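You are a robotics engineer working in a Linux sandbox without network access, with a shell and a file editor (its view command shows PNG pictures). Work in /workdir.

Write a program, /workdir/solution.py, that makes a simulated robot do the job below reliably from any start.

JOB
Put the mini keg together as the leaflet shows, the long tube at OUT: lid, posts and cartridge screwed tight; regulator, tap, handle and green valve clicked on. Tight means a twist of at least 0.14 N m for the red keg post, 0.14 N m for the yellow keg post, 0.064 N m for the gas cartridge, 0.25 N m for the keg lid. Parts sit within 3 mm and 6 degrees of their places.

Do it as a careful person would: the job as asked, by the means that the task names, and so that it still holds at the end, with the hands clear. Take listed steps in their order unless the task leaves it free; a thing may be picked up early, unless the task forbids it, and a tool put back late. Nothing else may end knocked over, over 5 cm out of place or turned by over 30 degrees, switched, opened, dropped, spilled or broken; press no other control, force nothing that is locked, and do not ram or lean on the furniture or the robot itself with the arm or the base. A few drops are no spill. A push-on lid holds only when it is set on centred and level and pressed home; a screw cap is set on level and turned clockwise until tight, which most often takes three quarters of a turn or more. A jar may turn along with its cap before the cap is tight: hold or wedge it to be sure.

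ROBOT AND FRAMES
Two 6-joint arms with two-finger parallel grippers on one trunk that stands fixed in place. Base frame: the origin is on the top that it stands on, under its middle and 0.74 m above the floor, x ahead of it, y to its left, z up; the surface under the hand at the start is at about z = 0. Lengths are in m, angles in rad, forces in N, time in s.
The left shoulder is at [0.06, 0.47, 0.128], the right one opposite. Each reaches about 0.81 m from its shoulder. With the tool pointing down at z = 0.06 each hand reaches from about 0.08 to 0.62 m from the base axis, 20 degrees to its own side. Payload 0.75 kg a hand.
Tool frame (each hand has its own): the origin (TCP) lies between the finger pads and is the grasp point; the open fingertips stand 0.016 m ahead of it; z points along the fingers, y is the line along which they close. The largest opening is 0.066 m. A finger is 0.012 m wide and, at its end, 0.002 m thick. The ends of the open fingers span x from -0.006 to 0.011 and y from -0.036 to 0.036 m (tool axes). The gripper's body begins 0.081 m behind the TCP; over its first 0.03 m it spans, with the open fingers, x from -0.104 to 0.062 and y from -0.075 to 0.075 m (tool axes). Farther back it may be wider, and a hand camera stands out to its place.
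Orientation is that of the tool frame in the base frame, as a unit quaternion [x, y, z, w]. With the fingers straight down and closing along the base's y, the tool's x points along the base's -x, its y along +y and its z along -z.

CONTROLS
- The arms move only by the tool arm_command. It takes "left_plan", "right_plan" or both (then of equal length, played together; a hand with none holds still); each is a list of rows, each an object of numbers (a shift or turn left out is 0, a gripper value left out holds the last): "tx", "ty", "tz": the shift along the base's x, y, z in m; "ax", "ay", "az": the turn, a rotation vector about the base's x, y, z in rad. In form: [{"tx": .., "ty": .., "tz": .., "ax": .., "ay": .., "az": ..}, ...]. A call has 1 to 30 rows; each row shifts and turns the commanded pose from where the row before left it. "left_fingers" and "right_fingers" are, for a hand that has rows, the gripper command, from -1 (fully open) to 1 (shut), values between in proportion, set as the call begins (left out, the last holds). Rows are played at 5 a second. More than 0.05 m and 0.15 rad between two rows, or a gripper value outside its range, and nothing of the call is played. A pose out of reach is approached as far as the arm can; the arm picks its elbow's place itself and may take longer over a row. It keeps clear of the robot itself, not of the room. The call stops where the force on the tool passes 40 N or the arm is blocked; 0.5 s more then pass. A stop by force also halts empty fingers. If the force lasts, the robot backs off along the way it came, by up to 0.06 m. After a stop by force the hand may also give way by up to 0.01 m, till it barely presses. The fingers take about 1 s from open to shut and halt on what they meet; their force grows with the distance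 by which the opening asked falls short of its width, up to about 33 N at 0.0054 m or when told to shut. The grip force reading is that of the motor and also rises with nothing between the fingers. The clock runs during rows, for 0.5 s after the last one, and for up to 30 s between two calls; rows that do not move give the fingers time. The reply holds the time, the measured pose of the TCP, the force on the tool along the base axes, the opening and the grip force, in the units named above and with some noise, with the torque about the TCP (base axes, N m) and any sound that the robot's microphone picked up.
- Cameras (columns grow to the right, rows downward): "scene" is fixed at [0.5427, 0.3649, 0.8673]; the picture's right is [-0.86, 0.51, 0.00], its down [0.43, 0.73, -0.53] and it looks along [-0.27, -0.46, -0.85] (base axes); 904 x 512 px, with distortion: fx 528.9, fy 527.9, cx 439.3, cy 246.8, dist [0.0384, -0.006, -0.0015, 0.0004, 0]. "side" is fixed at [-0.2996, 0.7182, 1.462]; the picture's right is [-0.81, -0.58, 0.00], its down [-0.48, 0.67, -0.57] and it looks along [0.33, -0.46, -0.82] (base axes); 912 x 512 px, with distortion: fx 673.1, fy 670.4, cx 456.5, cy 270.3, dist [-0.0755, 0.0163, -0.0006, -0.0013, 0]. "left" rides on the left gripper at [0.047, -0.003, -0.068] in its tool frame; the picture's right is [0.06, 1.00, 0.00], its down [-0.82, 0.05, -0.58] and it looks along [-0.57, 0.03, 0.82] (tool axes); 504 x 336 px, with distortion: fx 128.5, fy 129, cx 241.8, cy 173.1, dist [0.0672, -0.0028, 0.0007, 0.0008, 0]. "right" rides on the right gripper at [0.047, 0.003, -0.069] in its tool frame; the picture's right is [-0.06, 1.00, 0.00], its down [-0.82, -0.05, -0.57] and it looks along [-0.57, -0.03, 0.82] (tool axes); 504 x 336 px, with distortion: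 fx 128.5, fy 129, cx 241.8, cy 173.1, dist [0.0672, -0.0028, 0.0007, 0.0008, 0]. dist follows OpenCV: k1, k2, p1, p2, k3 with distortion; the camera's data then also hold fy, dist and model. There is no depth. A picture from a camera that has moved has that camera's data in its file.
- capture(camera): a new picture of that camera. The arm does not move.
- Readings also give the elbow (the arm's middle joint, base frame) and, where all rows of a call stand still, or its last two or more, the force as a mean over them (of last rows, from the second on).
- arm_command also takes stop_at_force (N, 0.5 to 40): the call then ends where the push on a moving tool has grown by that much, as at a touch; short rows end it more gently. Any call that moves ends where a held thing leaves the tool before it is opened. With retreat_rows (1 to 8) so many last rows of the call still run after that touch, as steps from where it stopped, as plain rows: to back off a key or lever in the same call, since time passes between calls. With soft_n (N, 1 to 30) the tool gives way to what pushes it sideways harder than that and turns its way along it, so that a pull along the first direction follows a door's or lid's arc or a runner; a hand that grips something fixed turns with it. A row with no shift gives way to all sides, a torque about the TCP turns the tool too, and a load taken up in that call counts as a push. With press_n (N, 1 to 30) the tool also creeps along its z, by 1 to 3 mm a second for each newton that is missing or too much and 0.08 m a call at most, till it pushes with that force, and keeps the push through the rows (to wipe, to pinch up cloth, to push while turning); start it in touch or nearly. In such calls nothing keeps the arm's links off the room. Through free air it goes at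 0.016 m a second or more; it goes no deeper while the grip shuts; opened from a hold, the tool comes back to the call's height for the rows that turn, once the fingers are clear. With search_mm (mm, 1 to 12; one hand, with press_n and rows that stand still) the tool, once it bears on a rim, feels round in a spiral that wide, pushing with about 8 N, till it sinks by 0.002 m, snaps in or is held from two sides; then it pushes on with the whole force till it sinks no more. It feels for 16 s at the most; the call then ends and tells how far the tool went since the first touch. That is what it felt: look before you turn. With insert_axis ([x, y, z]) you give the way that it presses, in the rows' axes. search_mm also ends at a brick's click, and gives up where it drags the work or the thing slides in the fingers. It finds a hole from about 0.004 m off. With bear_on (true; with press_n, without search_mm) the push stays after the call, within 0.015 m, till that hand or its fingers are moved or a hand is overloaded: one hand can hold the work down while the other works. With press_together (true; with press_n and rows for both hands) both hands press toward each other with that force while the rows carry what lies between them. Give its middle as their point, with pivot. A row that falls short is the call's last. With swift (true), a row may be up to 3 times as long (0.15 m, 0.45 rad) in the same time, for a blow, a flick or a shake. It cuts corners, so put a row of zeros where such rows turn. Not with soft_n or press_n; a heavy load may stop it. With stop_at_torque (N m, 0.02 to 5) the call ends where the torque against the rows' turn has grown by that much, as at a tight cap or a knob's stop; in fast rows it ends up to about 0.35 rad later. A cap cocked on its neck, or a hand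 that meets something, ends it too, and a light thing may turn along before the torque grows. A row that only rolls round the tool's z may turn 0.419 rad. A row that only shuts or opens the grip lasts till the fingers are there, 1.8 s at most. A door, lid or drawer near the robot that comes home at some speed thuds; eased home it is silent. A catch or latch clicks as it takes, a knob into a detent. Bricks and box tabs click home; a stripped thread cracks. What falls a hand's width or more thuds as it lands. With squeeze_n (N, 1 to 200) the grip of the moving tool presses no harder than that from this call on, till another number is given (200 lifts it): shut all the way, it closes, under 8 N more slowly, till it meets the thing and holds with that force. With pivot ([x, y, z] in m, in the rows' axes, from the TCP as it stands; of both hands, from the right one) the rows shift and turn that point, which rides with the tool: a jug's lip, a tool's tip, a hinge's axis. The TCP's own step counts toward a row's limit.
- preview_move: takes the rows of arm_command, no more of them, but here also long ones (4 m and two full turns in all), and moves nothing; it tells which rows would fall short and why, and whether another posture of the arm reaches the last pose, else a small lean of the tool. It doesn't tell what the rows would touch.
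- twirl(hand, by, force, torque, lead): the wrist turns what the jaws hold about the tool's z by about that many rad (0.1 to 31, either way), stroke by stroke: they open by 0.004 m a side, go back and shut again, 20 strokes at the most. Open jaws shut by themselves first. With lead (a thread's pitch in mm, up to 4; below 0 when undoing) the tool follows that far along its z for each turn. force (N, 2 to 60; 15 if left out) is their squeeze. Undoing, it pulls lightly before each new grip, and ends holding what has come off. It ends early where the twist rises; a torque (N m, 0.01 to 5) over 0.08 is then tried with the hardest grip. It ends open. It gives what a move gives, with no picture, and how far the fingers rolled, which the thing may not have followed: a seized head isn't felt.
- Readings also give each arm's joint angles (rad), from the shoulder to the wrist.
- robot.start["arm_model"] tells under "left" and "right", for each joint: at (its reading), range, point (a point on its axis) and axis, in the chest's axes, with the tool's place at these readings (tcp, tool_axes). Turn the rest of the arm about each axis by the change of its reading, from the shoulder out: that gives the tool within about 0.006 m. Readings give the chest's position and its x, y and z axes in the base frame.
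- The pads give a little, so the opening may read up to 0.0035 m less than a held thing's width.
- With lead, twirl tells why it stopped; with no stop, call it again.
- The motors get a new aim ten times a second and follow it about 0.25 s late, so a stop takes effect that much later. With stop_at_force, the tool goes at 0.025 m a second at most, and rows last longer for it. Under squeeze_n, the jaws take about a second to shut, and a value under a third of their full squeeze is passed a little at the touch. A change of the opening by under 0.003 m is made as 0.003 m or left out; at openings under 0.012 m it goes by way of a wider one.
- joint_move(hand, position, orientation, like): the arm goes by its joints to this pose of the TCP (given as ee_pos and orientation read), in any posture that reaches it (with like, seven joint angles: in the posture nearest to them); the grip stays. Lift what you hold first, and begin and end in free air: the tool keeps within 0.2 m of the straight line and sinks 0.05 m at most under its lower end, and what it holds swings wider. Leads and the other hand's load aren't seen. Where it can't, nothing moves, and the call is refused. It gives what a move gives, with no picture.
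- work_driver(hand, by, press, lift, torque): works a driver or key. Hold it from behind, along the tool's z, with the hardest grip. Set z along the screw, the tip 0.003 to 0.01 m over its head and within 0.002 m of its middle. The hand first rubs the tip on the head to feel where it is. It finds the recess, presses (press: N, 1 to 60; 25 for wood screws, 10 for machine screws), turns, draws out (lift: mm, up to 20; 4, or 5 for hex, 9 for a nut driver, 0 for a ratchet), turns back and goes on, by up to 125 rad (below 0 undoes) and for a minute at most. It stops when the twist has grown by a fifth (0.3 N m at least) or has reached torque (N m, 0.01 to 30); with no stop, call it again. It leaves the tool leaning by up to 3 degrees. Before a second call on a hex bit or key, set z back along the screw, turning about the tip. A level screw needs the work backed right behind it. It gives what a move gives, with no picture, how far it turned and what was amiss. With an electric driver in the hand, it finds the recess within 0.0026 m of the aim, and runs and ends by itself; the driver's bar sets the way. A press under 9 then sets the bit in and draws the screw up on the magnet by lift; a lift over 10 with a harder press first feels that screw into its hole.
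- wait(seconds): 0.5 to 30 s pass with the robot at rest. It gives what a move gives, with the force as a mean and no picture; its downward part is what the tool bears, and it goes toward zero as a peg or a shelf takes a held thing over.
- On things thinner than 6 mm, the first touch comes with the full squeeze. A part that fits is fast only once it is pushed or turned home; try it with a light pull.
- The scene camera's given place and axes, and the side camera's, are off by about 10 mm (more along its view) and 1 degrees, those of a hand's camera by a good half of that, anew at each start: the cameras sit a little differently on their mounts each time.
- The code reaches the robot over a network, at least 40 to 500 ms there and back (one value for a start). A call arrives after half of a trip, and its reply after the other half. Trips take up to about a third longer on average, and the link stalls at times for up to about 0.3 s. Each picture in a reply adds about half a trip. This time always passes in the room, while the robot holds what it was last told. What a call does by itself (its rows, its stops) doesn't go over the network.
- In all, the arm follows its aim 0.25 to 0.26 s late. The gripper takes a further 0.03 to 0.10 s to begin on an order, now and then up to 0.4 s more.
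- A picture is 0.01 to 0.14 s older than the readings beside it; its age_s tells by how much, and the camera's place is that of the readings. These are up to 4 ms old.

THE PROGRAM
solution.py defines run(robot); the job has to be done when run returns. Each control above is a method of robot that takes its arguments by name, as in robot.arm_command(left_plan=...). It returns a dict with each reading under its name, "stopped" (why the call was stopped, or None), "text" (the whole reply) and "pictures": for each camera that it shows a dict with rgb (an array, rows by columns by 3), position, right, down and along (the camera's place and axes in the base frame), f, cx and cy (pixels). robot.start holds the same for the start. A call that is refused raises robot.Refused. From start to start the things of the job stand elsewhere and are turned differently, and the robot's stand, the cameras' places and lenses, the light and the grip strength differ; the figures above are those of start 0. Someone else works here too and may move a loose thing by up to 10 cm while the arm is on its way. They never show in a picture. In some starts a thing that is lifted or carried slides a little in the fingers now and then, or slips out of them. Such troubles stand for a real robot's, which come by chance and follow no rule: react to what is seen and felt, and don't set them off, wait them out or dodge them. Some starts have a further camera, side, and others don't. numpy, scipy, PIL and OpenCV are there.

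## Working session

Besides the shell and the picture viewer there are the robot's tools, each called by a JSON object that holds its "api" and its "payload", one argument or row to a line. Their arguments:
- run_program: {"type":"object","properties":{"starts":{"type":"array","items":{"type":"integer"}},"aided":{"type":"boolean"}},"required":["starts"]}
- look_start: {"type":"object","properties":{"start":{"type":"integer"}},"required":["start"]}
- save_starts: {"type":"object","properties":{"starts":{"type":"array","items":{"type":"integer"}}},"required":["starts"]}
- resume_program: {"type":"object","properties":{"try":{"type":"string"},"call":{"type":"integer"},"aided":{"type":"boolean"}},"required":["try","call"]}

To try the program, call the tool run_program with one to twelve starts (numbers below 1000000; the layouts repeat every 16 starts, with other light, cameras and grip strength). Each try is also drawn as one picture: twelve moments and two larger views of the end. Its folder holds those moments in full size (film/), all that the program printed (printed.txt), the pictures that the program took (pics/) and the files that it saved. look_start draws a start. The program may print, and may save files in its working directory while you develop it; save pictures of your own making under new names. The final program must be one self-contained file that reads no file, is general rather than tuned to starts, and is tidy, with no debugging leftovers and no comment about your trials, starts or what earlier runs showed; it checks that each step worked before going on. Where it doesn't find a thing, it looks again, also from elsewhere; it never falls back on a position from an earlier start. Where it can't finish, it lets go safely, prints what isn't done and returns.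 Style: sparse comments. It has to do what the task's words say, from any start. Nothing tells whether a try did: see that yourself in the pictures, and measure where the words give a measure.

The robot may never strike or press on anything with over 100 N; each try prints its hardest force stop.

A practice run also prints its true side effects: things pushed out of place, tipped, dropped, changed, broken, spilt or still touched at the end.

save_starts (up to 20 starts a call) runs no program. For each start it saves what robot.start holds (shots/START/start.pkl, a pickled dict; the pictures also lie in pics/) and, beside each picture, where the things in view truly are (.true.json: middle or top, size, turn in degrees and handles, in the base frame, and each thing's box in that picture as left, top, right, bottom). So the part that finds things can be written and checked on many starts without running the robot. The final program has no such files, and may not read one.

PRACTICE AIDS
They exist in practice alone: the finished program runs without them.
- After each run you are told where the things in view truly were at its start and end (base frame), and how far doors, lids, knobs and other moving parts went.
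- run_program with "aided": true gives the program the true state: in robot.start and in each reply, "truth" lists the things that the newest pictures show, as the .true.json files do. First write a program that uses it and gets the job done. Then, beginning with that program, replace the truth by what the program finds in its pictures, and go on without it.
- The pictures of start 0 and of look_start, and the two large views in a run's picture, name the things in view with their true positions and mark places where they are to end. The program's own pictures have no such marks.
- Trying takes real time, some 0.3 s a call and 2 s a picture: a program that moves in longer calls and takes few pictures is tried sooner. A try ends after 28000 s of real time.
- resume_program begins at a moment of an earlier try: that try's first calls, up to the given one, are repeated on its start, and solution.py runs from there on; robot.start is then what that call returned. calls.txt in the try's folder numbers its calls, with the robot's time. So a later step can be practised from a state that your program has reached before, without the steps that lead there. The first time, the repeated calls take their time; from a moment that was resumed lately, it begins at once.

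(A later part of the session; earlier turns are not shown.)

```bash
cd /workdir && cat dev/base.py dev/vis.py dev/kin.py dev/lathe.py
```

```text
import numpy as np, pickle, os, time, cv2
from scipy.spatial.transform import Rotation as Rot
np.set_printoptions(precision=4, suppress=True, linewidth=160)
def rv(v): return cv2.Rodrigues(np.asarray(v,float))[0]
def vr(R): return Rot.from_matrix(R).as_rotvec()
def unit(v): v=np.asarray(v,float); return v/np.linalg.norm(v)
DOWN=np.diag([-1.,1,-1])
def toolR(yaw,tilt=0.):
    """yaw about vertical; tilt>0: the hand leans to the camera's side"""
    return rv([0,0,yaw])@rv([0,-tilt,0])@DOWN
IDX=[0,1,3,4,5,6]
class Kin:
    def __init__(s,start,side):
        m=start['arm_model'][side]; C=np.array(start['chest axes']).T; c=np.array(start['chest position'])
        s.q0=np.array(m['at'])[IDX]; s.lim=np.array(m['range'])[IDX]
        s.pt=np.array(m['point'])[IDX]+[0,0,0.128]; s.ax=np.array([unit(m['axis'][i]) for i in IDX])
        s.T0=np.eye(4); s.T0[:3,3]=np.array(m['tcp'])+[0,0,0.128]; s.T0[:3,:3]=Rot.from_matrix(np.array(m['tool_axes']).T).as_matrix()
    def fk(s,q):
        T=np.eye(4)
        for i in range(6):
            R=rv(s.ax[i]*(q[i]-s.q0[i])); A=np.eye(4); A[:3,:3]=R; A[:3,3]=s.pt[i]-R@s.pt[i]; T=T@A
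        return T@s.T0
class Rig:
    def __init__(s,robot):
        s.r=robot; s.last=dict(robot.start); s.log=[]; s.n=0; os.makedirs('my',exist_ok=True)
        s.kin={h:Kin(robot.start,h) for h in ('left','right')} if 'arm_model' in robot.start else None
    def call(s,name,**k):
        t=time.time(); r=getattr(s.r,name)(**k); s.n+=1
        if 'clock' in r: s.last=r
        s.log.append(dict(n=s.n,name=name,args=k,dt=time.time()-t,r={a:b for a,b in r.items() if a!='pictures'}))
        return r
    def pose(s,h): return np.array(s.last[h+'_ee_pos']),Rot.from_quat(s.last[h+'_orientation']).as_matrix()
    def q(s,h): return np.array(s.last[h+'_joint angles'])[IDX]
    def step(s,h,d,w=(0,0,0),n=None,tail=0,fingers=None,**k):
        d=np.array(d,float); w=np.array(w,float)
        if n is None: n=int(max(1,np.ceil(np.linalg.norm(d)/.04),np.ceil(np.linalg.norm(w)/.14)))
        rows=[dict(zip(('tx','ty','tz','ax','ay','az'),map(float,np.r_[d,w]/n)))]*n+[{'tx':0.}]*tail
        if fingers is not None: k[h+'_fingers']=fingers
        return s.call('arm_command',**{h+'_plan':rows},**k)
    def go(s,h,p,R,it=1,**k):
        for i in range(it):
            p0,R0=s.pose(h); r=s.step(h,np.array(p)-p0,vr(R@R0.T),**k)
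            if r['stopped']: print('stopped',r['stopped']); break
        return r
    def shot(s,cam,tag=''):
        r=s.call('capture',camera=cam); p=dict(r['pictures'][cam])
        p['cam']=cam; p['tag']=tag; p['state']={a:b for a,b in s.last.items() if a not in('pictures','truth','text')}; p['truth']=r.get('truth')
        name=f'my/{s.n:04d}_{cam}_{tag}'
        cv2.imwrite(name+'.png',p['rgb'][...,::-1]); pickle.dump({a:b for a,b in p.items() if a!='rgb'},open(name+'.pkl','wb'))
        return p
    def save(s): pickle.dump(s.log,open('log.pkl','wb'))
def load(name):
    name=name[:-4] if name[-4]=='.' else name
    p=pickle.load(open(name+'.pkl','rb')); p['rgb']=cv2.imread(name+'.png')[...,::-1].copy(); p['name']=name; return p
def thing(truth,name): return [t for t in truth if t['name']==name]
def montage(ims,cols,out,scale=1):
    ims=[cv2.resize(i,None,fx=scale,fy=scale,interpolation=cv2.INTER_CUBIC if scale>1 else cv2.INTER_AREA) for i in ims]
    h=max(i.shape[0] for i in ims); w=max(i.shape[1] for i in ims)
    M=np.zeros((h*((len(ims)+cols-1)//cols),w*cols,3),np.uint8)
    for k,i in enumerate(ims): M[k//cols*h:k//cols*h+i.shape[0],k%cols*w:k%cols*w+i.shape[1]]=i
    cv2.imwrite(out,M[...,::-1])
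from base import *
from scipy.optimize import least_squares
from scipy import ndimage as ndi
def T_(R=np.eye(3),p=(0,0,0)):
    T=np.eye(4); T[:3,:3]=R; T[:3,3]=p; return T
def inv(T): return T_(T[:3,:3].T,-T[:3,:3].T@T[:3,3])
def ap(T,P): return np.asarray(P)@T[:3,:3].T+T[:3,3]
def exp6(x): return T_(rv(x[3:6]),x[:3])
def log6(T): return np.r_[T[:3,3],vr(T[:3,:3])]
class View:
    def __init__(s,p):
        s.p=p; s.rgb=p['rgb']; s.f=np.array([p['f'],p.get('fy',p['f'])]); s.c=np.array([p['cx'],p['cy']]); s.d=np.array(p.get('dist',[0]*5),float)
        s.T=T_(Rot.from_matrix(np.array([p['right'],p['down'],p['along']]).T).as_matrix(),p['position'])
        s.h,s.w=s.rgb.shape[:2]
    def pc(s,Q):
        z=np.maximum(Q[...,2],1e-4); x=np.clip(Q[...,0]/z,-2.6,2.6); y=np.clip(Q[...,1]/z,-2.6,2.6); r=x*x+y*y; k1,k2,p1,p2,k3=s.d
        return np.stack([x*k+2*p1*x*y+p2*(r+2*x*x),y*k+p1*(r+2*y*y)+2*p2*x*y],-1)*s.f+s.c
    def proj(s,P,T=None): return s.pc(ap(inv(s.T if T is None else T),P))
    def rayc(s,uv):
        uv=np.asarray(uv,float); t=(uv-s.c)/s.f; x=t.copy()
        for _ in range(25):
            x=x+0.8*(t-(s.pc(np.concatenate([x,np.ones(x.shape[:-1]+(1,))],-1))-s.c)/s.f)
        return np.concatenate([x,np.ones(x.shape[:-1]+(1,))],-1)
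    def onplane(s,uv,z,T=None):
        T=s.T if T is None else T; d=s.rayc(uv)@T[:3,:3].T; return T[:3,3]+d*((z-T[2,3])/d[...,2])[...,None]
    def sample(s,uv,img=None):
        uv=np.asarray(uv,np.float32); return cv2.remap(s.rgb if img is None else img,uv[...,0],uv[...,1],cv2.INTER_CUBIC)
    def ortho(s,c,half,n=500,T=None):
        a=np.linspace(-half,half,n); X,Y=np.meshgrid(a,-a); P=np.stack([X,Y,0*X],-1)+c
        return s.sample(s.proj(P,T))
def circle(c,r,n=48,R=np.eye(3)):
    a=np.arange(n)*2*np.pi/n; return np.array(c)+r*(np.stack([np.cos(a),np.sin(a),0*a],1)@R.T)
def overlay(v,uvs,scale=3,box=None,cols=None):
    im=cv2.resize(v.rgb,None,fx=scale,fy=scale,interpolation=cv2.INTER_CUBIC)
    for k,uv in enumerate(uvs):
        col=(cols or [(0,255,0),(255,0,255),(0,255,255),(255,255,0)])[k%(len(cols) if cols else 4)]
        for u in np.asarray(uv).reshape(-1,2): cv2.circle(im,tuple(np.round(((u+.5)*scale-.5)*16).astype(int)),12,col,-1,cv2.LINE_AA,4)
    if box is not None:
        x0,y0,x1,y1=[int(b*scale) for b in box]; im=cv2.copyMakeBorder(im,600,600,600,600,0)[y0+600:y1+600,x0+600:x1+600]
    return im
from lathe import *
UPPER=np.hypot(.05955,.3); BEND=np.arctan2(.05955,.3); FORE=.3; HAND=.1997
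LIM=np.array([[-3.054,3.054],[-1.815,1.222],[.035,3.107],[-3.054,3.054],[-1.833,2.199],[-3.054,3.054]])
SH={'left':np.array([.06,.47,.128]),'right':np.array([.06,-.47,.128])}
TOOL=np.array([[0,0,1.],[0,1,0],[-1,0,0]])
def rx(a): c,s=np.cos(a),np.sin(a); return np.array([[1,0,0],[0,c,-s],[0,s,c]])
def ry(a): c,s=np.cos(a),np.sin(a); return np.array([[c,0,s],[0,1,0],[-s,0,c]])
def rz(a): c,s=np.cos(a),np.sin(a); return np.array([[c,-s,0],[s,c,0],[0,0,1]])
def chain(h,q):
    R1=rz(q[0]); R2=R1@ry(q[1]); e=SH[h]+R2@[.05955,0,.3]; R3=R2@ry(q[2]-np.pi/2); w=e+R3[:,0]*FORE
    R4=R3@rx(q[3]); R5=R4@ry(q[4]); R6=R5@rx(q[5]); p=w+R6[:,0]*HAND
    return T_(R6@TOOL,p),np.array([SH[h],SH[h],e,w,w,w]),np.array([[0,0,1],R1[:,1],R1[:,1],R3[:,0],R4[:,1],R5[:,0]])
def fk(h,q): return chain(h,q)[0]
def jac(h,q):
    T,P,A=chain(h,q); return np.concatenate([np.cross(A,T[:3,3]-P),A],1).T
def ik(h,T,near=None):
    w=T[:3,3]-T[:3,2]*HAND-SH[h]; q1=np.arctan2(w[1],w[0]); r=np.hypot(w[0],w[1]); d=np.hypot(r,w[2])
    ca=(UPPER**2+d*d-FORE**2)/(2*UPPER*d); cb=(UPPER**2+FORE**2-d*d)/(2*UPPER*FORE)
    if abs(cb)>=1 or abs(ca)>=1: return None
    q2=np.arctan2(r,w[2])-np.arccos(ca)-BEND; q3=np.pi-np.arccos(cb)+BEND
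    M=(rz(q1)@ry(q2+q3-np.pi/2)).T@T[:3,:3]@TOOL.T; q5=np.arccos(np.clip(M[0,0],-1,1))
    q4=np.arctan2(M[1,0],-M[2,0]); q6=np.arctan2(M[0,1],M[0,2]); q=np.array([q1,q2,q3,q4,q5,q6])
    if near is not None:
        alt=q+[0,0,0,np.pi,-2*q5,np.pi]; q,alt=[near+(a-near+np.pi)%(2*np.pi)-np.pi for a in (q,alt)]
        if np.abs(alt-near).sum()<np.abs(q-near).sum(): q=alt
    return q
def readT(st,h): return T_(Rot.from_quat(st[h+'_orientation']).as_matrix(),st[h+'_ee_pos'])
def readq(st,h): return np.array(st[h+'_joint angles'])[IDX]*([1]*6 if h=='right' else [-1,1,1,-1,1,-1])
def grav(h,q):
    T,P,A=chain(h,q); e,w,p=P[2],P[3],T[:3,3]
    ms=[(.8,SH[h]*.35+e*.65,2),(.79,e*.65+w*.35,3),(.4,e*.17+w*.83,4),(.11,w+T[:3,2]*.04,5),(.75,w+T[:3,2]*.085-T[:3,0]*.01,6)]
    tau=np.zeros(6)
    for m,c,n in ms: tau[:n]+=(np.cross(c-P[:n],[0,0,-9.81*m])*A[:n]).sum(1)
    return tau
from vis import *
class Lathe:
    """profile in mm, walked with the solid on the left (outer wall upward); quiet: vertex indices that give no edge"""
    def __init__(s,prof,T=np.eye(4),quiet=(),name=''):
        s.v=np.array(prof,float)*1e-3; s.T=T; s.quiet=set(quiet); s.name=name
        d=np.diff(s.v,axis=0); s.len=np.linalg.norm(d,axis=1); s.n=np.stack([d[:,1],-d[:,0]],1)/s.len[:,None]
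    def edges(s,C,step,plan=None):
        """returns plan rows (i, frac, theta, kind) of possibly visible edge points"""
        c=ap(inv(s.T),C); rho=np.hypot(c[0],c[1]); phi=np.arctan2(c[1],c[0]); out=[]
        off=(s.n*s.v[:-1]).sum(1)-s.n[:,1]*c[2]
        for i in range(len(s.v)):
            if s.v[i,0]<2e-4 or i in s.quiet: continue
            m=int(np.clip(2*np.pi*s.v[i,0]/step,10,160)); th=np.arange(m)*2*np.pi/m
            a,b=max(i-1,0),min(i,len(s.n)-1)
            fa=s.n[a,0]*rho*np.cos(th-phi)>off[a]; fb=s.n[b,0]*rho*np.cos(th-phi)>off[b]
            convex=s.n[a,0]*s.n[b,1]-s.n[a,1]*s.n[b,0]>=0
            ok=(fa|fb) if convex else (fa&fb)
            out.append(np.stack([np.full(m,i),np.zeros(m),th,(fa!=fb)*1.],1)[ok])
        for i in range(len(s.n)):
            den=s.n[i,0]*rho
            if abs(den)<1e-9 or abs(off[i]/den)>=1 or s.n[i,0]<0 or s.len[i]<step*.7: continue
            m=int(max(1,s.len[i]/step))
            for sg in (1,-1): out.append(np.stack([np.full(m,i),(np.arange(m)+.5)/m,np.full(m,phi+sg*np.arccos(off[i]/den)),np.full(m,2.)],1))
        return np.concatenate(out) if out else np.zeros((0,4))
    def points(s,E):
        i=E[:,0].astype(int); j=np.minimum(i+1,len(s.v)-1); d=s.v[j]-s.v[i]; rz=s.v[i]+d*E[:,1:2]; c,sn=np.cos(E[:,2]),np.sin(E[:,2])
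        P=np.stack([rz[:,0]*c,rz[:,0]*sn,rz[:,1]],1)
        t=np.where(E[:,3:4]==2,np.stack([d[:,0]*c,d[:,0]*sn,d[:,1]],1),np.stack([-sn,c,0*c],1)); t/=np.linalg.norm(t,axis=1)[:,None]+1e-12
        return ap(s.T,P),t@s.T[:3,:3].T
    def hit(s,C,D):
        """first hit along C+t*D: t (inf if none), face"""
        Ti=inv(s.T); c=ap(Ti,C); d=D@Ti[:3,:3].T
        r0,z0=s.v[:-1].T; r1,z1=s.v[1:].T; dz=z1-z0; flat=np.abs(dz)<1e-7
        with np.errstate(all='ignore'):
            k=np.where(flat,0,(r1-r0)/np.where(flat,1,dz)); e=r0+k*(c[2]-z0); g=k*d[:,2:3]
            dd=(d[:,0]**2+d[:,1]**2)[:,None]; cd=(c[0]*d[:,0]+c[1]*d[:,1])[:,None]; cc=c[0]**2+c[1]**2
            A=dd-g*g; B=cd-e*g; q=np.sqrt(B*B-A*(cc-e*e)); best=np.full(A.shape,np.inf)
            for t in ((-B-q)/A,(-B+q)/A):
                u=(c[2]+t*d[:,2:3]-z0)/dz; best=np.where((u>=0)&(u<=1)&(t>0)&~flat&(t<best),t,best)
            t=(z0-c[2])/d[:,2:3]; rr=np.sqrt(cc+2*t*cd+t*t*dd)
            best=np.where(flat&(t>0)&(rr>=np.minimum(r0,r1))&(rr<=np.maximum(r0,r1)),t,best)
        return best.min(1),best.argmin(1)
class Poly:
    def __init__(s,pts,name=''): s.v=np.array(pts,float)*1e-3; s.name=name
    def edges(s,C,step):
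        out=[]
        for i in range(len(s.v)):
            m=int(max(2,np.linalg.norm(s.v[(i+1)%len(s.v)]-s.v[i])/step)); out.append(np.stack([np.full(m,i),(np.arange(m)+1)/(m+1),np.zeros(m),np.ones(m)],1))
        return np.concatenate(out)
    def points(s,E):
        i=E[:,0].astype(int); d=s.v[(i+1)%len(s.v)]-s.v[i]; return s.v[i]+d*E[:,1:2],d/np.linalg.norm(d,axis=1)[:,None]
    def hit(s,C,D): return np.full(len(D),np.inf),np.zeros(len(D),int)
def visible_edges(v,bodies,Tcm,step_px=2.5,mask=None,occl=()):
    """Tcm: model -> camera"""
    C=inv(Tcm)[:3,3]; out=[]
    for k,b in enumerate(bodies):
        ref=b.T[:3,3]+b.T[:3,2]*b.v[:,1].mean() if isinstance(b,Lathe) else b.v.mean(0)
        E=b.edges(C,step_px*max(np.linalg.norm(C-ref),.03)/v.f[0])
        if not len(E): out.append(E); continue
        P,t=b.points(E); Q=ap(Tcm,P); uv=v.pc(Q)
        ok=(Q[:,2]>.005)&(uv[:,0]>4)&(uv[:,0]<v.w-5)&(uv[:,1]>4)&(uv[:,1]<v.h-5)
        if mask is not None: ok&=~mask[np.clip(uv[:,1].round().astype(int),0,v.h-1),np.clip(uv[:,0].round().astype(int),0,v.w-1)]
        dist=np.linalg.norm(P-C,axis=1)
        for o in list(bodies)+list(occl): ok&=o.hit(C,(P-C)/dist[:,None])[0]>dist-6e-4
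        out.append(E[ok])
    return out
def gather(bodies,Es):
    r=[b.points(E) for b,E in zip(bodies,Es) if len(E)]
    return np.concatenate([a for a,_ in r]),np.concatenate([a for _,a in r])
def normals(v,P,t,Tcm):
    uv=v.pc(ap(Tcm,P)); d=v.pc(ap(Tcm,P+t*1e-4))-uv; d/=np.linalg.norm(d,axis=1)[:,None]+1e-12
    return uv,np.stack([-d[:,1],d[:,0]],1)
def grads(v):
    if not hasattr(v,'G'):
        I=cv2.GaussianBlur(v.rgb.astype(np.float32),(0,0),.6); Y=I.mean(2,keepdims=True)
        F=np.concatenate([Y/40,(I[...,:1]-I[...,2:])/40,(I[...,1:2]-(I[...,:1]+I[...,2:])/2)/30],2)
        v.G=(cv2.Scharr(F,-1,1,0)/32,cv2.Scharr(F,-1,0,1)/32)
    return v.G
def strength(v,uv,n,reach,st=.25):
    s=np.arange(-reach,reach+.01,st); X=uv[:,None]+s[None,:,None]*n[:,None]; gx,gy=grads(v)
    a,b=v.sample(X,gx),v.sample(X,gy)
    gn=np.linalg.norm(a*n[:,None,:1]+b*n[:,None,1:],axis=2); gt=np.linalg.norm(a*n[:,None,1:]-b*n[:,None,:1],axis=2)
    return s,np.maximum(gn-.7*gt,0)
def measure(v,uv,n,reach):
    s,g=strength(v,uv,n,reach+.5)
    pk=np.zeros_like(g); pk[:,1:-1]=np.where((g[:,1:-1]>=g[:,:-2])&(g[:,1:-1]>g[:,2:]),g[:,1:-1],0)
    k=np.clip((pk*np.exp(-.5*(s/(reach*.7))**2)).argmax(1),1,len(s)-2); r=np.arange(len(k))
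    a,b,c=g[r,k-1],g[r,k],g[r,k+1]; o=s[k]+(s[1]-s[0])*np.clip(.5*(a-c)/np.minimum(a-2*b+c,-1e-9),-.5,.5)
    return o,pk[r,k]
def finger_mask(v):
    Y=cv2.GaussianBlur(v.rgb.max(2),(0,0),1); m=(Y<62).astype(np.uint8); m[:135]=0
    m=cv2.morphologyEx(m,cv2.MORPH_OPEN,np.ones((3,3))); n,l=cv2.connectedComponents(m); keep=np.unique(l[-1]); m=np.isin(l,keep[keep>0])
    return cv2.dilate(m.astype(np.uint8),np.ones((9,9)))>0
def fit_pose(v,bodies,Tcm,reaches=(6,4,3,2,1.5,1.5),mask=None,sig=(.01,.1),centre=(0,0,0)):
    T0=Tcm; x=np.zeros(6); S=T_(p=centre); f=lambda x: T0@S@exp6(x)@inv(S); W=np.diag(1/np.repeat(sig,3)**2)
    for reach in reaches:
        T=f(x); Es=visible_edges(v,bodies,T,mask=mask); P,t=gather(bodies,Es); uv,n=normals(v,P,t,T); o,g=measure(v,uv,n,reach)
        w0=np.clip(g/.25,0,1)**2
        J=np.stack([((v.pc(ap(f(x+d),P))-uv)*n).sum(1)/1e-5 for d in np.eye(6)*1e-5],1); dx=np.zeros(6)
        for it in range(6):
            r=o-J@dx; w=w0/(1+(r/(reach*.3))**2); H=J.T@(J*w[:,None])*.3+W; dx=np.linalg.solve(H,J.T@(w*o)*.3-W@x)
        x=x+dx
    return f(x),dict(uv=uv,n=n,o=o,g=g,r=o-J@dx,w=w,cov=np.linalg.inv(H))
def coarse(v,bodies,Tcm,span=16,mask=None,rots=(0,),scales=(1,)):
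    Es=visible_edges(v,bodies,Tcm,mask=mask); P,t=gather(bodies,Es); best=(-1,Tcm); gx,gy=grads(v)
    c=ap(Tcm,P).mean(0)
    for ro in rots:
      for sc in scales:
        T=T_(p=c*(sc-1))@Tcm@T_(rv([0,0,ro])); uv,n=normals(v,P,t,T); a=np.arange(-span,span+1,1.); S=np.stack(np.meshgrid(a,a),-1).reshape(-1,2)
        X=np.round(uv[None]+S[:,None]).astype(int); X[...,0]=np.clip(X[...,0],0,v.w-1); X[...,1]=np.clip(X[...,1],0,v.h-1)
        g=np.minimum(np.linalg.norm(gx[X[...,1],X[...,0]]*n[:,:1]+gy[X[...,1],X[...,0]]*n[:,1:],axis=2),.5).mean(1); k=g.argmax()
        if g[k]>best[0]: best=(g[k],T_(p=np.r_[S[k]/v.f*c[2]*sc,0])@T)
    return best[1]
def bundle(vs,Ts,make,G,free,reaches,masks,sig=(.01,.1),centre=(0,0,0),gs=3.):
    G=dict(G); G0=dict(G); S=T_(p=centre); nf=len(free); Ts=list(Ts); W=1/np.repeat(sig,3)**2
    for reach in reaches:
        B=make(G); Bd=[make({**G,k:G[k]+.02}) for k in free]; rows=[]; O=[]; W0=[]
        for i,(v,T) in enumerate(zip(vs,Ts)):
            Es=visible_edges(v,B,T,mask=masks[i]); P,t=gather(B,Es); uv,n=normals(v,P,t,T); o,g=measure(v,uv,n,reach)
            J=np.zeros((len(P),nf+6*len(vs)))
            for k in range(nf): J[:,k]=((v.pc(ap(T,gather(Bd[k],Es)[0]))-uv)*n).sum(1)/.02
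            for k,d in enumerate(np.eye(6)*1e-5): J[:,nf+6*i+k]=((v.pc(ap(T@S@exp6(d)@inv(S),P))-uv)*n).sum(1)/1e-5
            rows.append(J); O.append(o); W0.append(np.clip(g/.25,0,1)**2)
        J=np.concatenate(rows); o=np.concatenate(O); w0=np.concatenate(W0); dx=np.zeros(J.shape[1])
        Pr=np.r_[np.full(nf,1/gs**2),np.tile(W,len(vs))]; x0=np.r_[[G[k]-G0[k] for k in free],np.zeros(6*len(vs))]
        for it in range(6):
            r=o-J@dx; w=w0/(1+(r/(reach*.3))**2); H=J.T@(J*w[:,None])+np.diag(Pr); dx=np.linalg.solve(H,J.T@(w*o)-Pr*x0)
        for k,key in enumerate(free): G[key]+=dx[k]
        Ts=[T@S@exp6(dx[nf+6*i:nf+6*i+6])@inv(S) for i,T in enumerate(Ts)]
    r=o-J@dx; print('rms',np.sqrt((w*r*r).sum()/w.sum()),'w',w.mean()); print({k:round(float(G[k]),2) for k in G})
    return G,Ts
def show(vs,Ts,B,out,cols=3,scale=2.4,box=(110,0,380,200),masks=None):
    ims=[]
    for i,(v,T) in enumerate(zip(vs,Ts)):
        P,t=gather(B,visible_edges(v,B,T,mask=masks[i] if masks else None)); uv=v.pc(ap(T,P)); b=box
        if np.isscalar(box): c=(uv.min(0)+uv.max(0))/2; b=np.r_[c-box,c+box].round()
        ims.append(overlay(v,[uv],scale,b))
    montage(ims,cols,out)
```

```bash
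cd /workdir && cat tmp/a.py tmp/f.py dev/exp1.py solution.py; cat start0/pics/000_scene.json; ls start0/pics shots/0 shots/0/pics 2>/dev/null; cat shots/0/pics/*scene*.true.json | head -c 5000
```

```text
import sys,glob; sys.path.insert(0,'dev')
from lathe import *
fs=sorted(glob.glob('runs/004_start1/my/*.png'))
K=T_(rv([0,0,np.radians(-97)]),[.416,-.153,0])
G=dict(R2=85,z2=106,R1=80,z1=112,rn=15.5,Rn=19,a=60,rs=4.7,Rs=8,zs=124,zf=16,lx=48,ly=-38,lw=14,lh=8,ox=48,oy=-38,ow=14)
def keg(g):
    rect=lambda x,y,w,h:Poly([[x-w,y-h,g['z1']],[x+w,y-h,g['z1']],[x+w,y+h,g['z1']],[x-w,y+h,g['z1']]])
    stub=lambda s:Lathe([(g['Rs'],g['z1']),(g['Rs'],g['zs']),(g['rs'],g['zs']),(g['rs'],90)],T_(p=[s*g['a']*1e-3,0,0]),quiet=(0,3))
    return [Lathe([(0,0),(88,0),(88,g['zf']),(g['R2'],g['zf']+.01),(g['R2'],g['z2']),(g['R1'],g['z1']),(g['Rn'],g['z1']),(g['Rn'],126),(g['rn'],126),(g['rn'],60)],quiet=(6,9,3)),stub(1),stub(-1),rect(-g['lx'],g['ly'],g['lw'],g['lh']),rect(g['ox'],g['oy'],g['ow'],g['lh'])]
if __name__=='__main__':
  out=[]
  for i in (0,1,2,13,11,12):
    v=View(load(fs[i])); B=keg(G); m=finger_mask(v)
    T=coarse(v,B[:3],inv(v.T)@K,mask=m,rots=np.radians([0,3,6,9]),scales=(.9,.94,.97,1))
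    T,r=fit_pose(v,B[:3],T,mask=m,centre=(0,0,.11))
    print(i,log6(inv(v.T)@K@inv(T)))
    P,t=gather(B,visible_edges(v,B,T,mask=m))
    out.append(overlay(v,[v.pc(ap(T,P))],2.4,(110,0,380,200)))
  montage(out,3,'tmp/a.png')
import sys,glob; sys.path.insert(0,'dev'); sys.path.insert(0,'tmp')
from a import keg
from kin import *
G=pickle.load(open('tmp/keg2.pkl','rb'))[0]
for k in G:
    if k[0]!='z': G[k]*=1.025
G.update(z1=114,z2=108,zs=124,R1=82)
def nominal(h):
    p,r,d={'left':([.047,-.003,-.068],[.06,1,0],[-.82,.05,-.58]),'right':([.047,.003,-.069],[-.06,1,0],[-.82,-.05,-.57])}[h]
    return T_(Rot.from_matrix(np.array([r,d,np.cross(r,d)]).T).as_matrix(),p)
S=T_(p=(0,0,.114))
class Set:
    def __init__(s,run,h,K):
        s.h=h; s.K=K; s.vs=[View(load(f)) for f in sorted(glob.glob(f'{run}/my/*_{h}_*.png'))]; s.ms=[finger_mask(v) for v in s.vs]
        Xs=[inv(readT(v.p['state'],h))@v.T for v in s.vs]; s.X=Xs[0]@exp6(np.median([log6(inv(Xs[0])@X) for X in Xs],0))
        s.qs=[ik(h,v.T@inv(s.X),readq(v.p['state'],h)) for v in s.vs]; s.gs=[grav(h,q) for q in s.qs]; s.Ts={}; s.cov={}; s.x=np.zeros(17)
    def pred(s,x,i): return inv(fk(s.h,s.qs[i]+x[:6]+np.r_[0,x[12:14],0,0,0]*s.gs[i])@s.X@exp6(x[6:12]))@s.K@T_(rz(x[14]),[x[15],x[16],0])
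    def fit(s):
        sg=np.r_[.01,.02,.02,.05,.05,.1,.005,.005,.005,.01,.01,.01,.003,.003,.005,.0003,.0003]
        Ls={i:np.linalg.cholesky(np.linalg.inv(s.cov[i]+np.diag(np.repeat([.0003,.002],3)**2))).T for i in s.Ts}
        s.x=least_squares(lambda x:np.concatenate([Ls[i]@log6(inv(s.pred(x,i)@S)@s.Ts[i]@S) for i in s.Ts]+[x/sg]),s.x,loss='soft_l1',x_scale=sg).x
    def track(s,B,first):
        for i,v in enumerate(s.vs):
            T=s.pred(s.x,i)
            if first:
                best=None
                for roll in (np.radians([-7,-3.5,0,3.5,7]) if i==0 else (0,)):
                    x=s.x.copy(); x[5]+=roll; T=coarse(v,B,s.pred(x,i),mask=s.ms[i],scales=(.92,.95,.975,1,1.025,1.05) if i==0 else (.98,1,1.02),span=16 if i<18 else 8)
                    T,r=fit_pose(v,B,T,mask=s.ms[i],centre=(0,0,.114))
                    if best is None or r['w'].mean()>best[1]['w'].mean(): best=T,r
                T,r=best
            else: T,r=fit_pose(v,B,T,(3,2,1.5,1.5),mask=s.ms[i],centre=(0,0,.114))
            s.Ts[i]=T; s.cov[i]=r['cov']
            if first and (i==0 or i>14): s.fit()
        s.fit()
    def report(s):
        E=np.array([log6(inv(s.pred(s.x,i)@S)@s.Ts[i]@S) for i in s.Ts])*np.repeat([1e3,57.3],3)
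        print(s.h,s.x); print(' mad fric',1.48*np.median(abs(E[:15]),0),'cal',1.48*np.median(abs(E[15:]),0)); return E
if __name__=='__main__':
  sets=[]
  for run,K in (('runs/006_start0',T_(rz(-np.pi/2),[.326,-.062,0])),('runs/006_start8',T_(rz(-np.pi/2),[.298,-.06,0]))):
    for h in ('right','left'):
        s=Set(run,h,K); s.track(keg(G),True); s.track(keg(G),False); s.report(); sets.append(s)
  pickle.dump((G,[(s.x,s.Ts,s.cov) for s in sets]),open('tmp/sets.pkl','wb'))
  s=sets[0]; i=[0,16,18,20,22,24]; s2=sets[1]
  show([s.vs[k] for k in i]+[s2.vs[k] for k in i],[s.Ts[k] for k in i]+[s2.Ts[k] for k in i],keg(G),'tmp/a.png',cols=4,scale=1.6,box=(95,0,395,230))
from kin import *
class Rig2(Rig):
    def __init__(s,robot):
        super().__init__(robot); s.cmd={h:ik(h,readT(s.last,h),readq(s.last,h)) for h in SH}
    def rows(s,h,qs):
        T0=fk(h,s.cmd[h]); out=[]
        for q in qs:
            T=fk(h,q); out.append(dict(zip(('tx','ty','tz','ax','ay','az'),map(float,np.r_[T[:3,3]-T0[:3,3],vr(T[:3,:3]@T0[:3,:3].T)])))); T0=T
        s.cmd[h]=np.array(qs[-1]); return out
    def jmove(s,h,q,tail=1,**k):
        q0=s.cmd[h]; n=1
        while True:
            qs=[q0+(q-q0)*(i+1)/n for i in range(n)]; Ts=[fk(h,a) for a in [q0]+qs]
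            if all(np.linalg.norm(a[:3,3]-b[:3,3])<.045 and np.linalg.norm(vr(a[:3,:3].T@b[:3,:3]))<.14 for a,b in zip(Ts,Ts[1:])): break
            n+=1
        qs+=[q]*tail
        for i in range(0,len(qs),30):
            r=s.call('arm_command',**{h+'_plan':s.rows(h,qs[i:i+30])},**k); s.log[-1]['cmd']={a:b.copy() for a,b in s.cmd.items()}
            if r['stopped']: print('STOP',r['stopped'])
    def to(s,h,p,R,**k):
        q=ik(h,T_(R,p))
        if q is None or (q<LIM[:,0]+.05).any() or (q>LIM[:,1]-.05).any() or q[2]<.4: return False
        s.jmove(h,q,**k); return True
import sys; sys.path.insert(0,'/workdir/dev')
from exp1 import *
def run(robot):
    g=Rig2(robot)
    park={'left':[.25,.4,.25],'right':[.25,-.42,.25]}
    for h in park: g.to(h,park[h],DOWN)
    for h,y in (('right',-.2),('left',.3)):
        g.to(h,[.17,y,.16],toolR(0,-.75),tail=2)
        for f in (-1,-.5,0,.4,.7,1,-1):
            g.call('arm_command',**{h+'_plan':[{'tx':0.}]*6,h+'_fingers':f}); g.shot(h,'fing'); print(h,f,g.last[h+'_opening'],g.last[h+'_grasp_force'])
        g.to(h,park[h],DOWN)
    g.to('left',[.15,-.0,.27],toolR(-1.57,.95),tail=2)
    for yaw,f in ((0,-1),(1.57,-1),(-1.57,1)):
        g.to('right',[.15,-.13,.2],toolR(yaw,0),right_fingers=f,tail=5); g.shot('left','hand'); g.shot('right','hand')
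    g.to('left',park['left'],DOWN)
    h='right'
    g.to(h,[.3,-.35,.04],DOWN,tail=2); p=np.array([.3,-.35,.04])
    for i in range(14):
        p[2]-=.004; g.to(h,p,DOWN,tail=2); q=readq(g.last,h); print(round(p[2],3),g.last[h+'_ee_pos'],g.last[h+'_wrist_force'],g.last[h+'_torque'],((g.cmd[h]-q)*1e3).round(0))
        if g.last[h+'_wrist_force'][2]>28: break
    for d in ([0,1,0],)*4+([0,-1,0],)*4+([1,0,0],)*4:
        p+=np.array(d)*.003; g.to(h,p,DOWN,tail=2); q=readq(g.last,h); print(d,g.last[h+'_ee_pos'],g.last[h+'_wrist_force'],g.last[h+'_torque'],((g.cmd[h]-q)*1e3).round(0))
    g.to(h,[.3,-.35,.1],DOWN)
    g.save()
{"position": [0.5427, 0.3649, 0.8673], "right": [-0.8588, 0.5122, 0.0], "down": [0.4333, 0.7266, -0.5332], "along": [-0.2731, -0.4579, -0.846], "f": 528.9, "cx": 439.3, "cy": 246.8, "fy": 527.9, "dist": [0.0384, -0.006, -0.0015, 0.0004, 0], "model": "radial", "age_s": 0.117}shots/0:
pics
start.pkl

shots/0/pics:
000_left.json
000_left.png
000_left.true.json
000_right.json
000_right.png
000_right.true.json
000_scene.json
000_scene.png
000_scene.true.json
000_side.json
000_side.png
000_side.true.json

start0/pics:
000_left.json
000_left.png
000_right.json
000_right.png
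000_scene.json
000_scene.png
000_side.json
000_side.png
{"time_s": 0.0, "things": [{"name": "mini keg", "centre": [0.326, -0.062, 0.063], "size": [0.176, 0.176, 0.126], "yaw": -90.0, "tilt": 0, "foot_top_z": [0.0, 0.126], "box": [372, 204, 475, 313]}, {"name": "short dip tube", "centre": [0.519, 0.19, 0.018], "size": [0.014, 0.014, 0.036], "yaw": -118.0, "tilt": 0, "foot_top_z": [0.0, 0.036], "box": [392, 440, 401, 452]}, {"name": "long dip tube", "centre": [0.419, 0.212, 0.057], "size": [0.014, 0.014, 0.106], "yaw": -100.0, "tilt": 0, "foot_top_z": [0.004, 0.11], "box": [459, 404, 469, 427]}, {"name": "poppet valve", "centre": [0.361, 0.274, 0.013], "size": [0.01, 0.01, 0.025], "yaw": -21.0, "tilt": 0, "foot_top_z": [0.0, 0.025], "box": [512, 437, 520, 447]}, {"name": "poppet valve", "centre": [0.138, 0.19, 0.013], "size": [0.01, 0.01, 0.025], "yaw": 131.0, "tilt": 0, "foot_top_z": [0.0, 0.025], "box": [591, 323, 600, 332]}, {"name": "lid gasket", "centre": [0.328, -0.399, 0.003], "size": [0.054, 0.054, 0.006], "yaw": 13.0, "tilt": 0, "foot_top_z": [0.0, 0.006], "box": [333, 141, 359, 161]}, {"name": "keg lid", "centre": [0.258, -0.274, 0.007], "size": [0.054, 0.054, 0.014], "yaw": 99.0, "tilt": 0, "foot_top_z": [0.0, 0.014], "box": [389, 163, 416, 188]}, {"name": "relief valve", "centre": [0.459, -0.069, 0.009], "size": [0.018, 0.018, 0.022], "yaw": 28.0, "tilt": 90, "foot_top_z": [0.0, 0.018], "box": [353, 291, 366, 305]}, {"name": "red keg post", "centre": [0.312, 0.104, 0.013], "size": [0.026, 0.026, 0.033], "yaw": -96.0, "tilt": 90, "foot_top_z": [0.0, 0.026], "box": [472, 325, 492, 348]}, {"name": "yellow keg post", "centre": [0.283, -0.195, 0.013], "size": [0.026, 0.026, 0.033], "yaw": 162.0, "tilt": 90, "foot_top_z": [0.0, 0.026]}, {"name": "gas regulator", "centre":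 [0.173, 0.004, 0.014], "size": [0.03, 0.037, 0.047], "yaw": 138.0, "tilt": 99, "foot_top_z": [-0.006, 0.035], "box": [501, 241, 525, 269]}, {"name": "tap coupler", "centre": [0.175, -0.092, 0.01], "size": [0.03, 0.065, 0.041], "yaw": -13.0, "tilt": 98, "foot_top_z": [-0.015, 0.035], "box": [476, 210, 504, 235]}, {"name": "tap handle", "centre": [0.356, -0.291, 0.011], "size": [0.024, 0.024, 0.05], "yaw": -148.0, "tilt": 87, "foot_top_z": [-0.002, 0.024], "box": [345, 176, 366, 200]}, {"name": "gas cartridge", "centre": [0.253, 0.101, 0.036], "size": [0.018, 0.018, 0.064], "yaw": -80.0, "tilt": 0, "foot_top_z": [0.004, 0.068], "box": [505, 301, 518, 319]}, {"name": "cartridge block", "centre": [0.253, 0.101, 0.015], "size": [0.05, 0.05, 0.03], "yaw": -80.0, "tilt": 0, "foot_top_z": [0.0, 0.03], "box": [488, 296, 530, 339]}, {"name": "valve block", "centre": [0.428, -0.2, 0.008], "size": [0.044, 0.044, 0.016], "yaw": -90.0, "tilt": 0, "foot_top_z": [0.0, 0.016], "box": [327, 222, 358, 253]}]}
```

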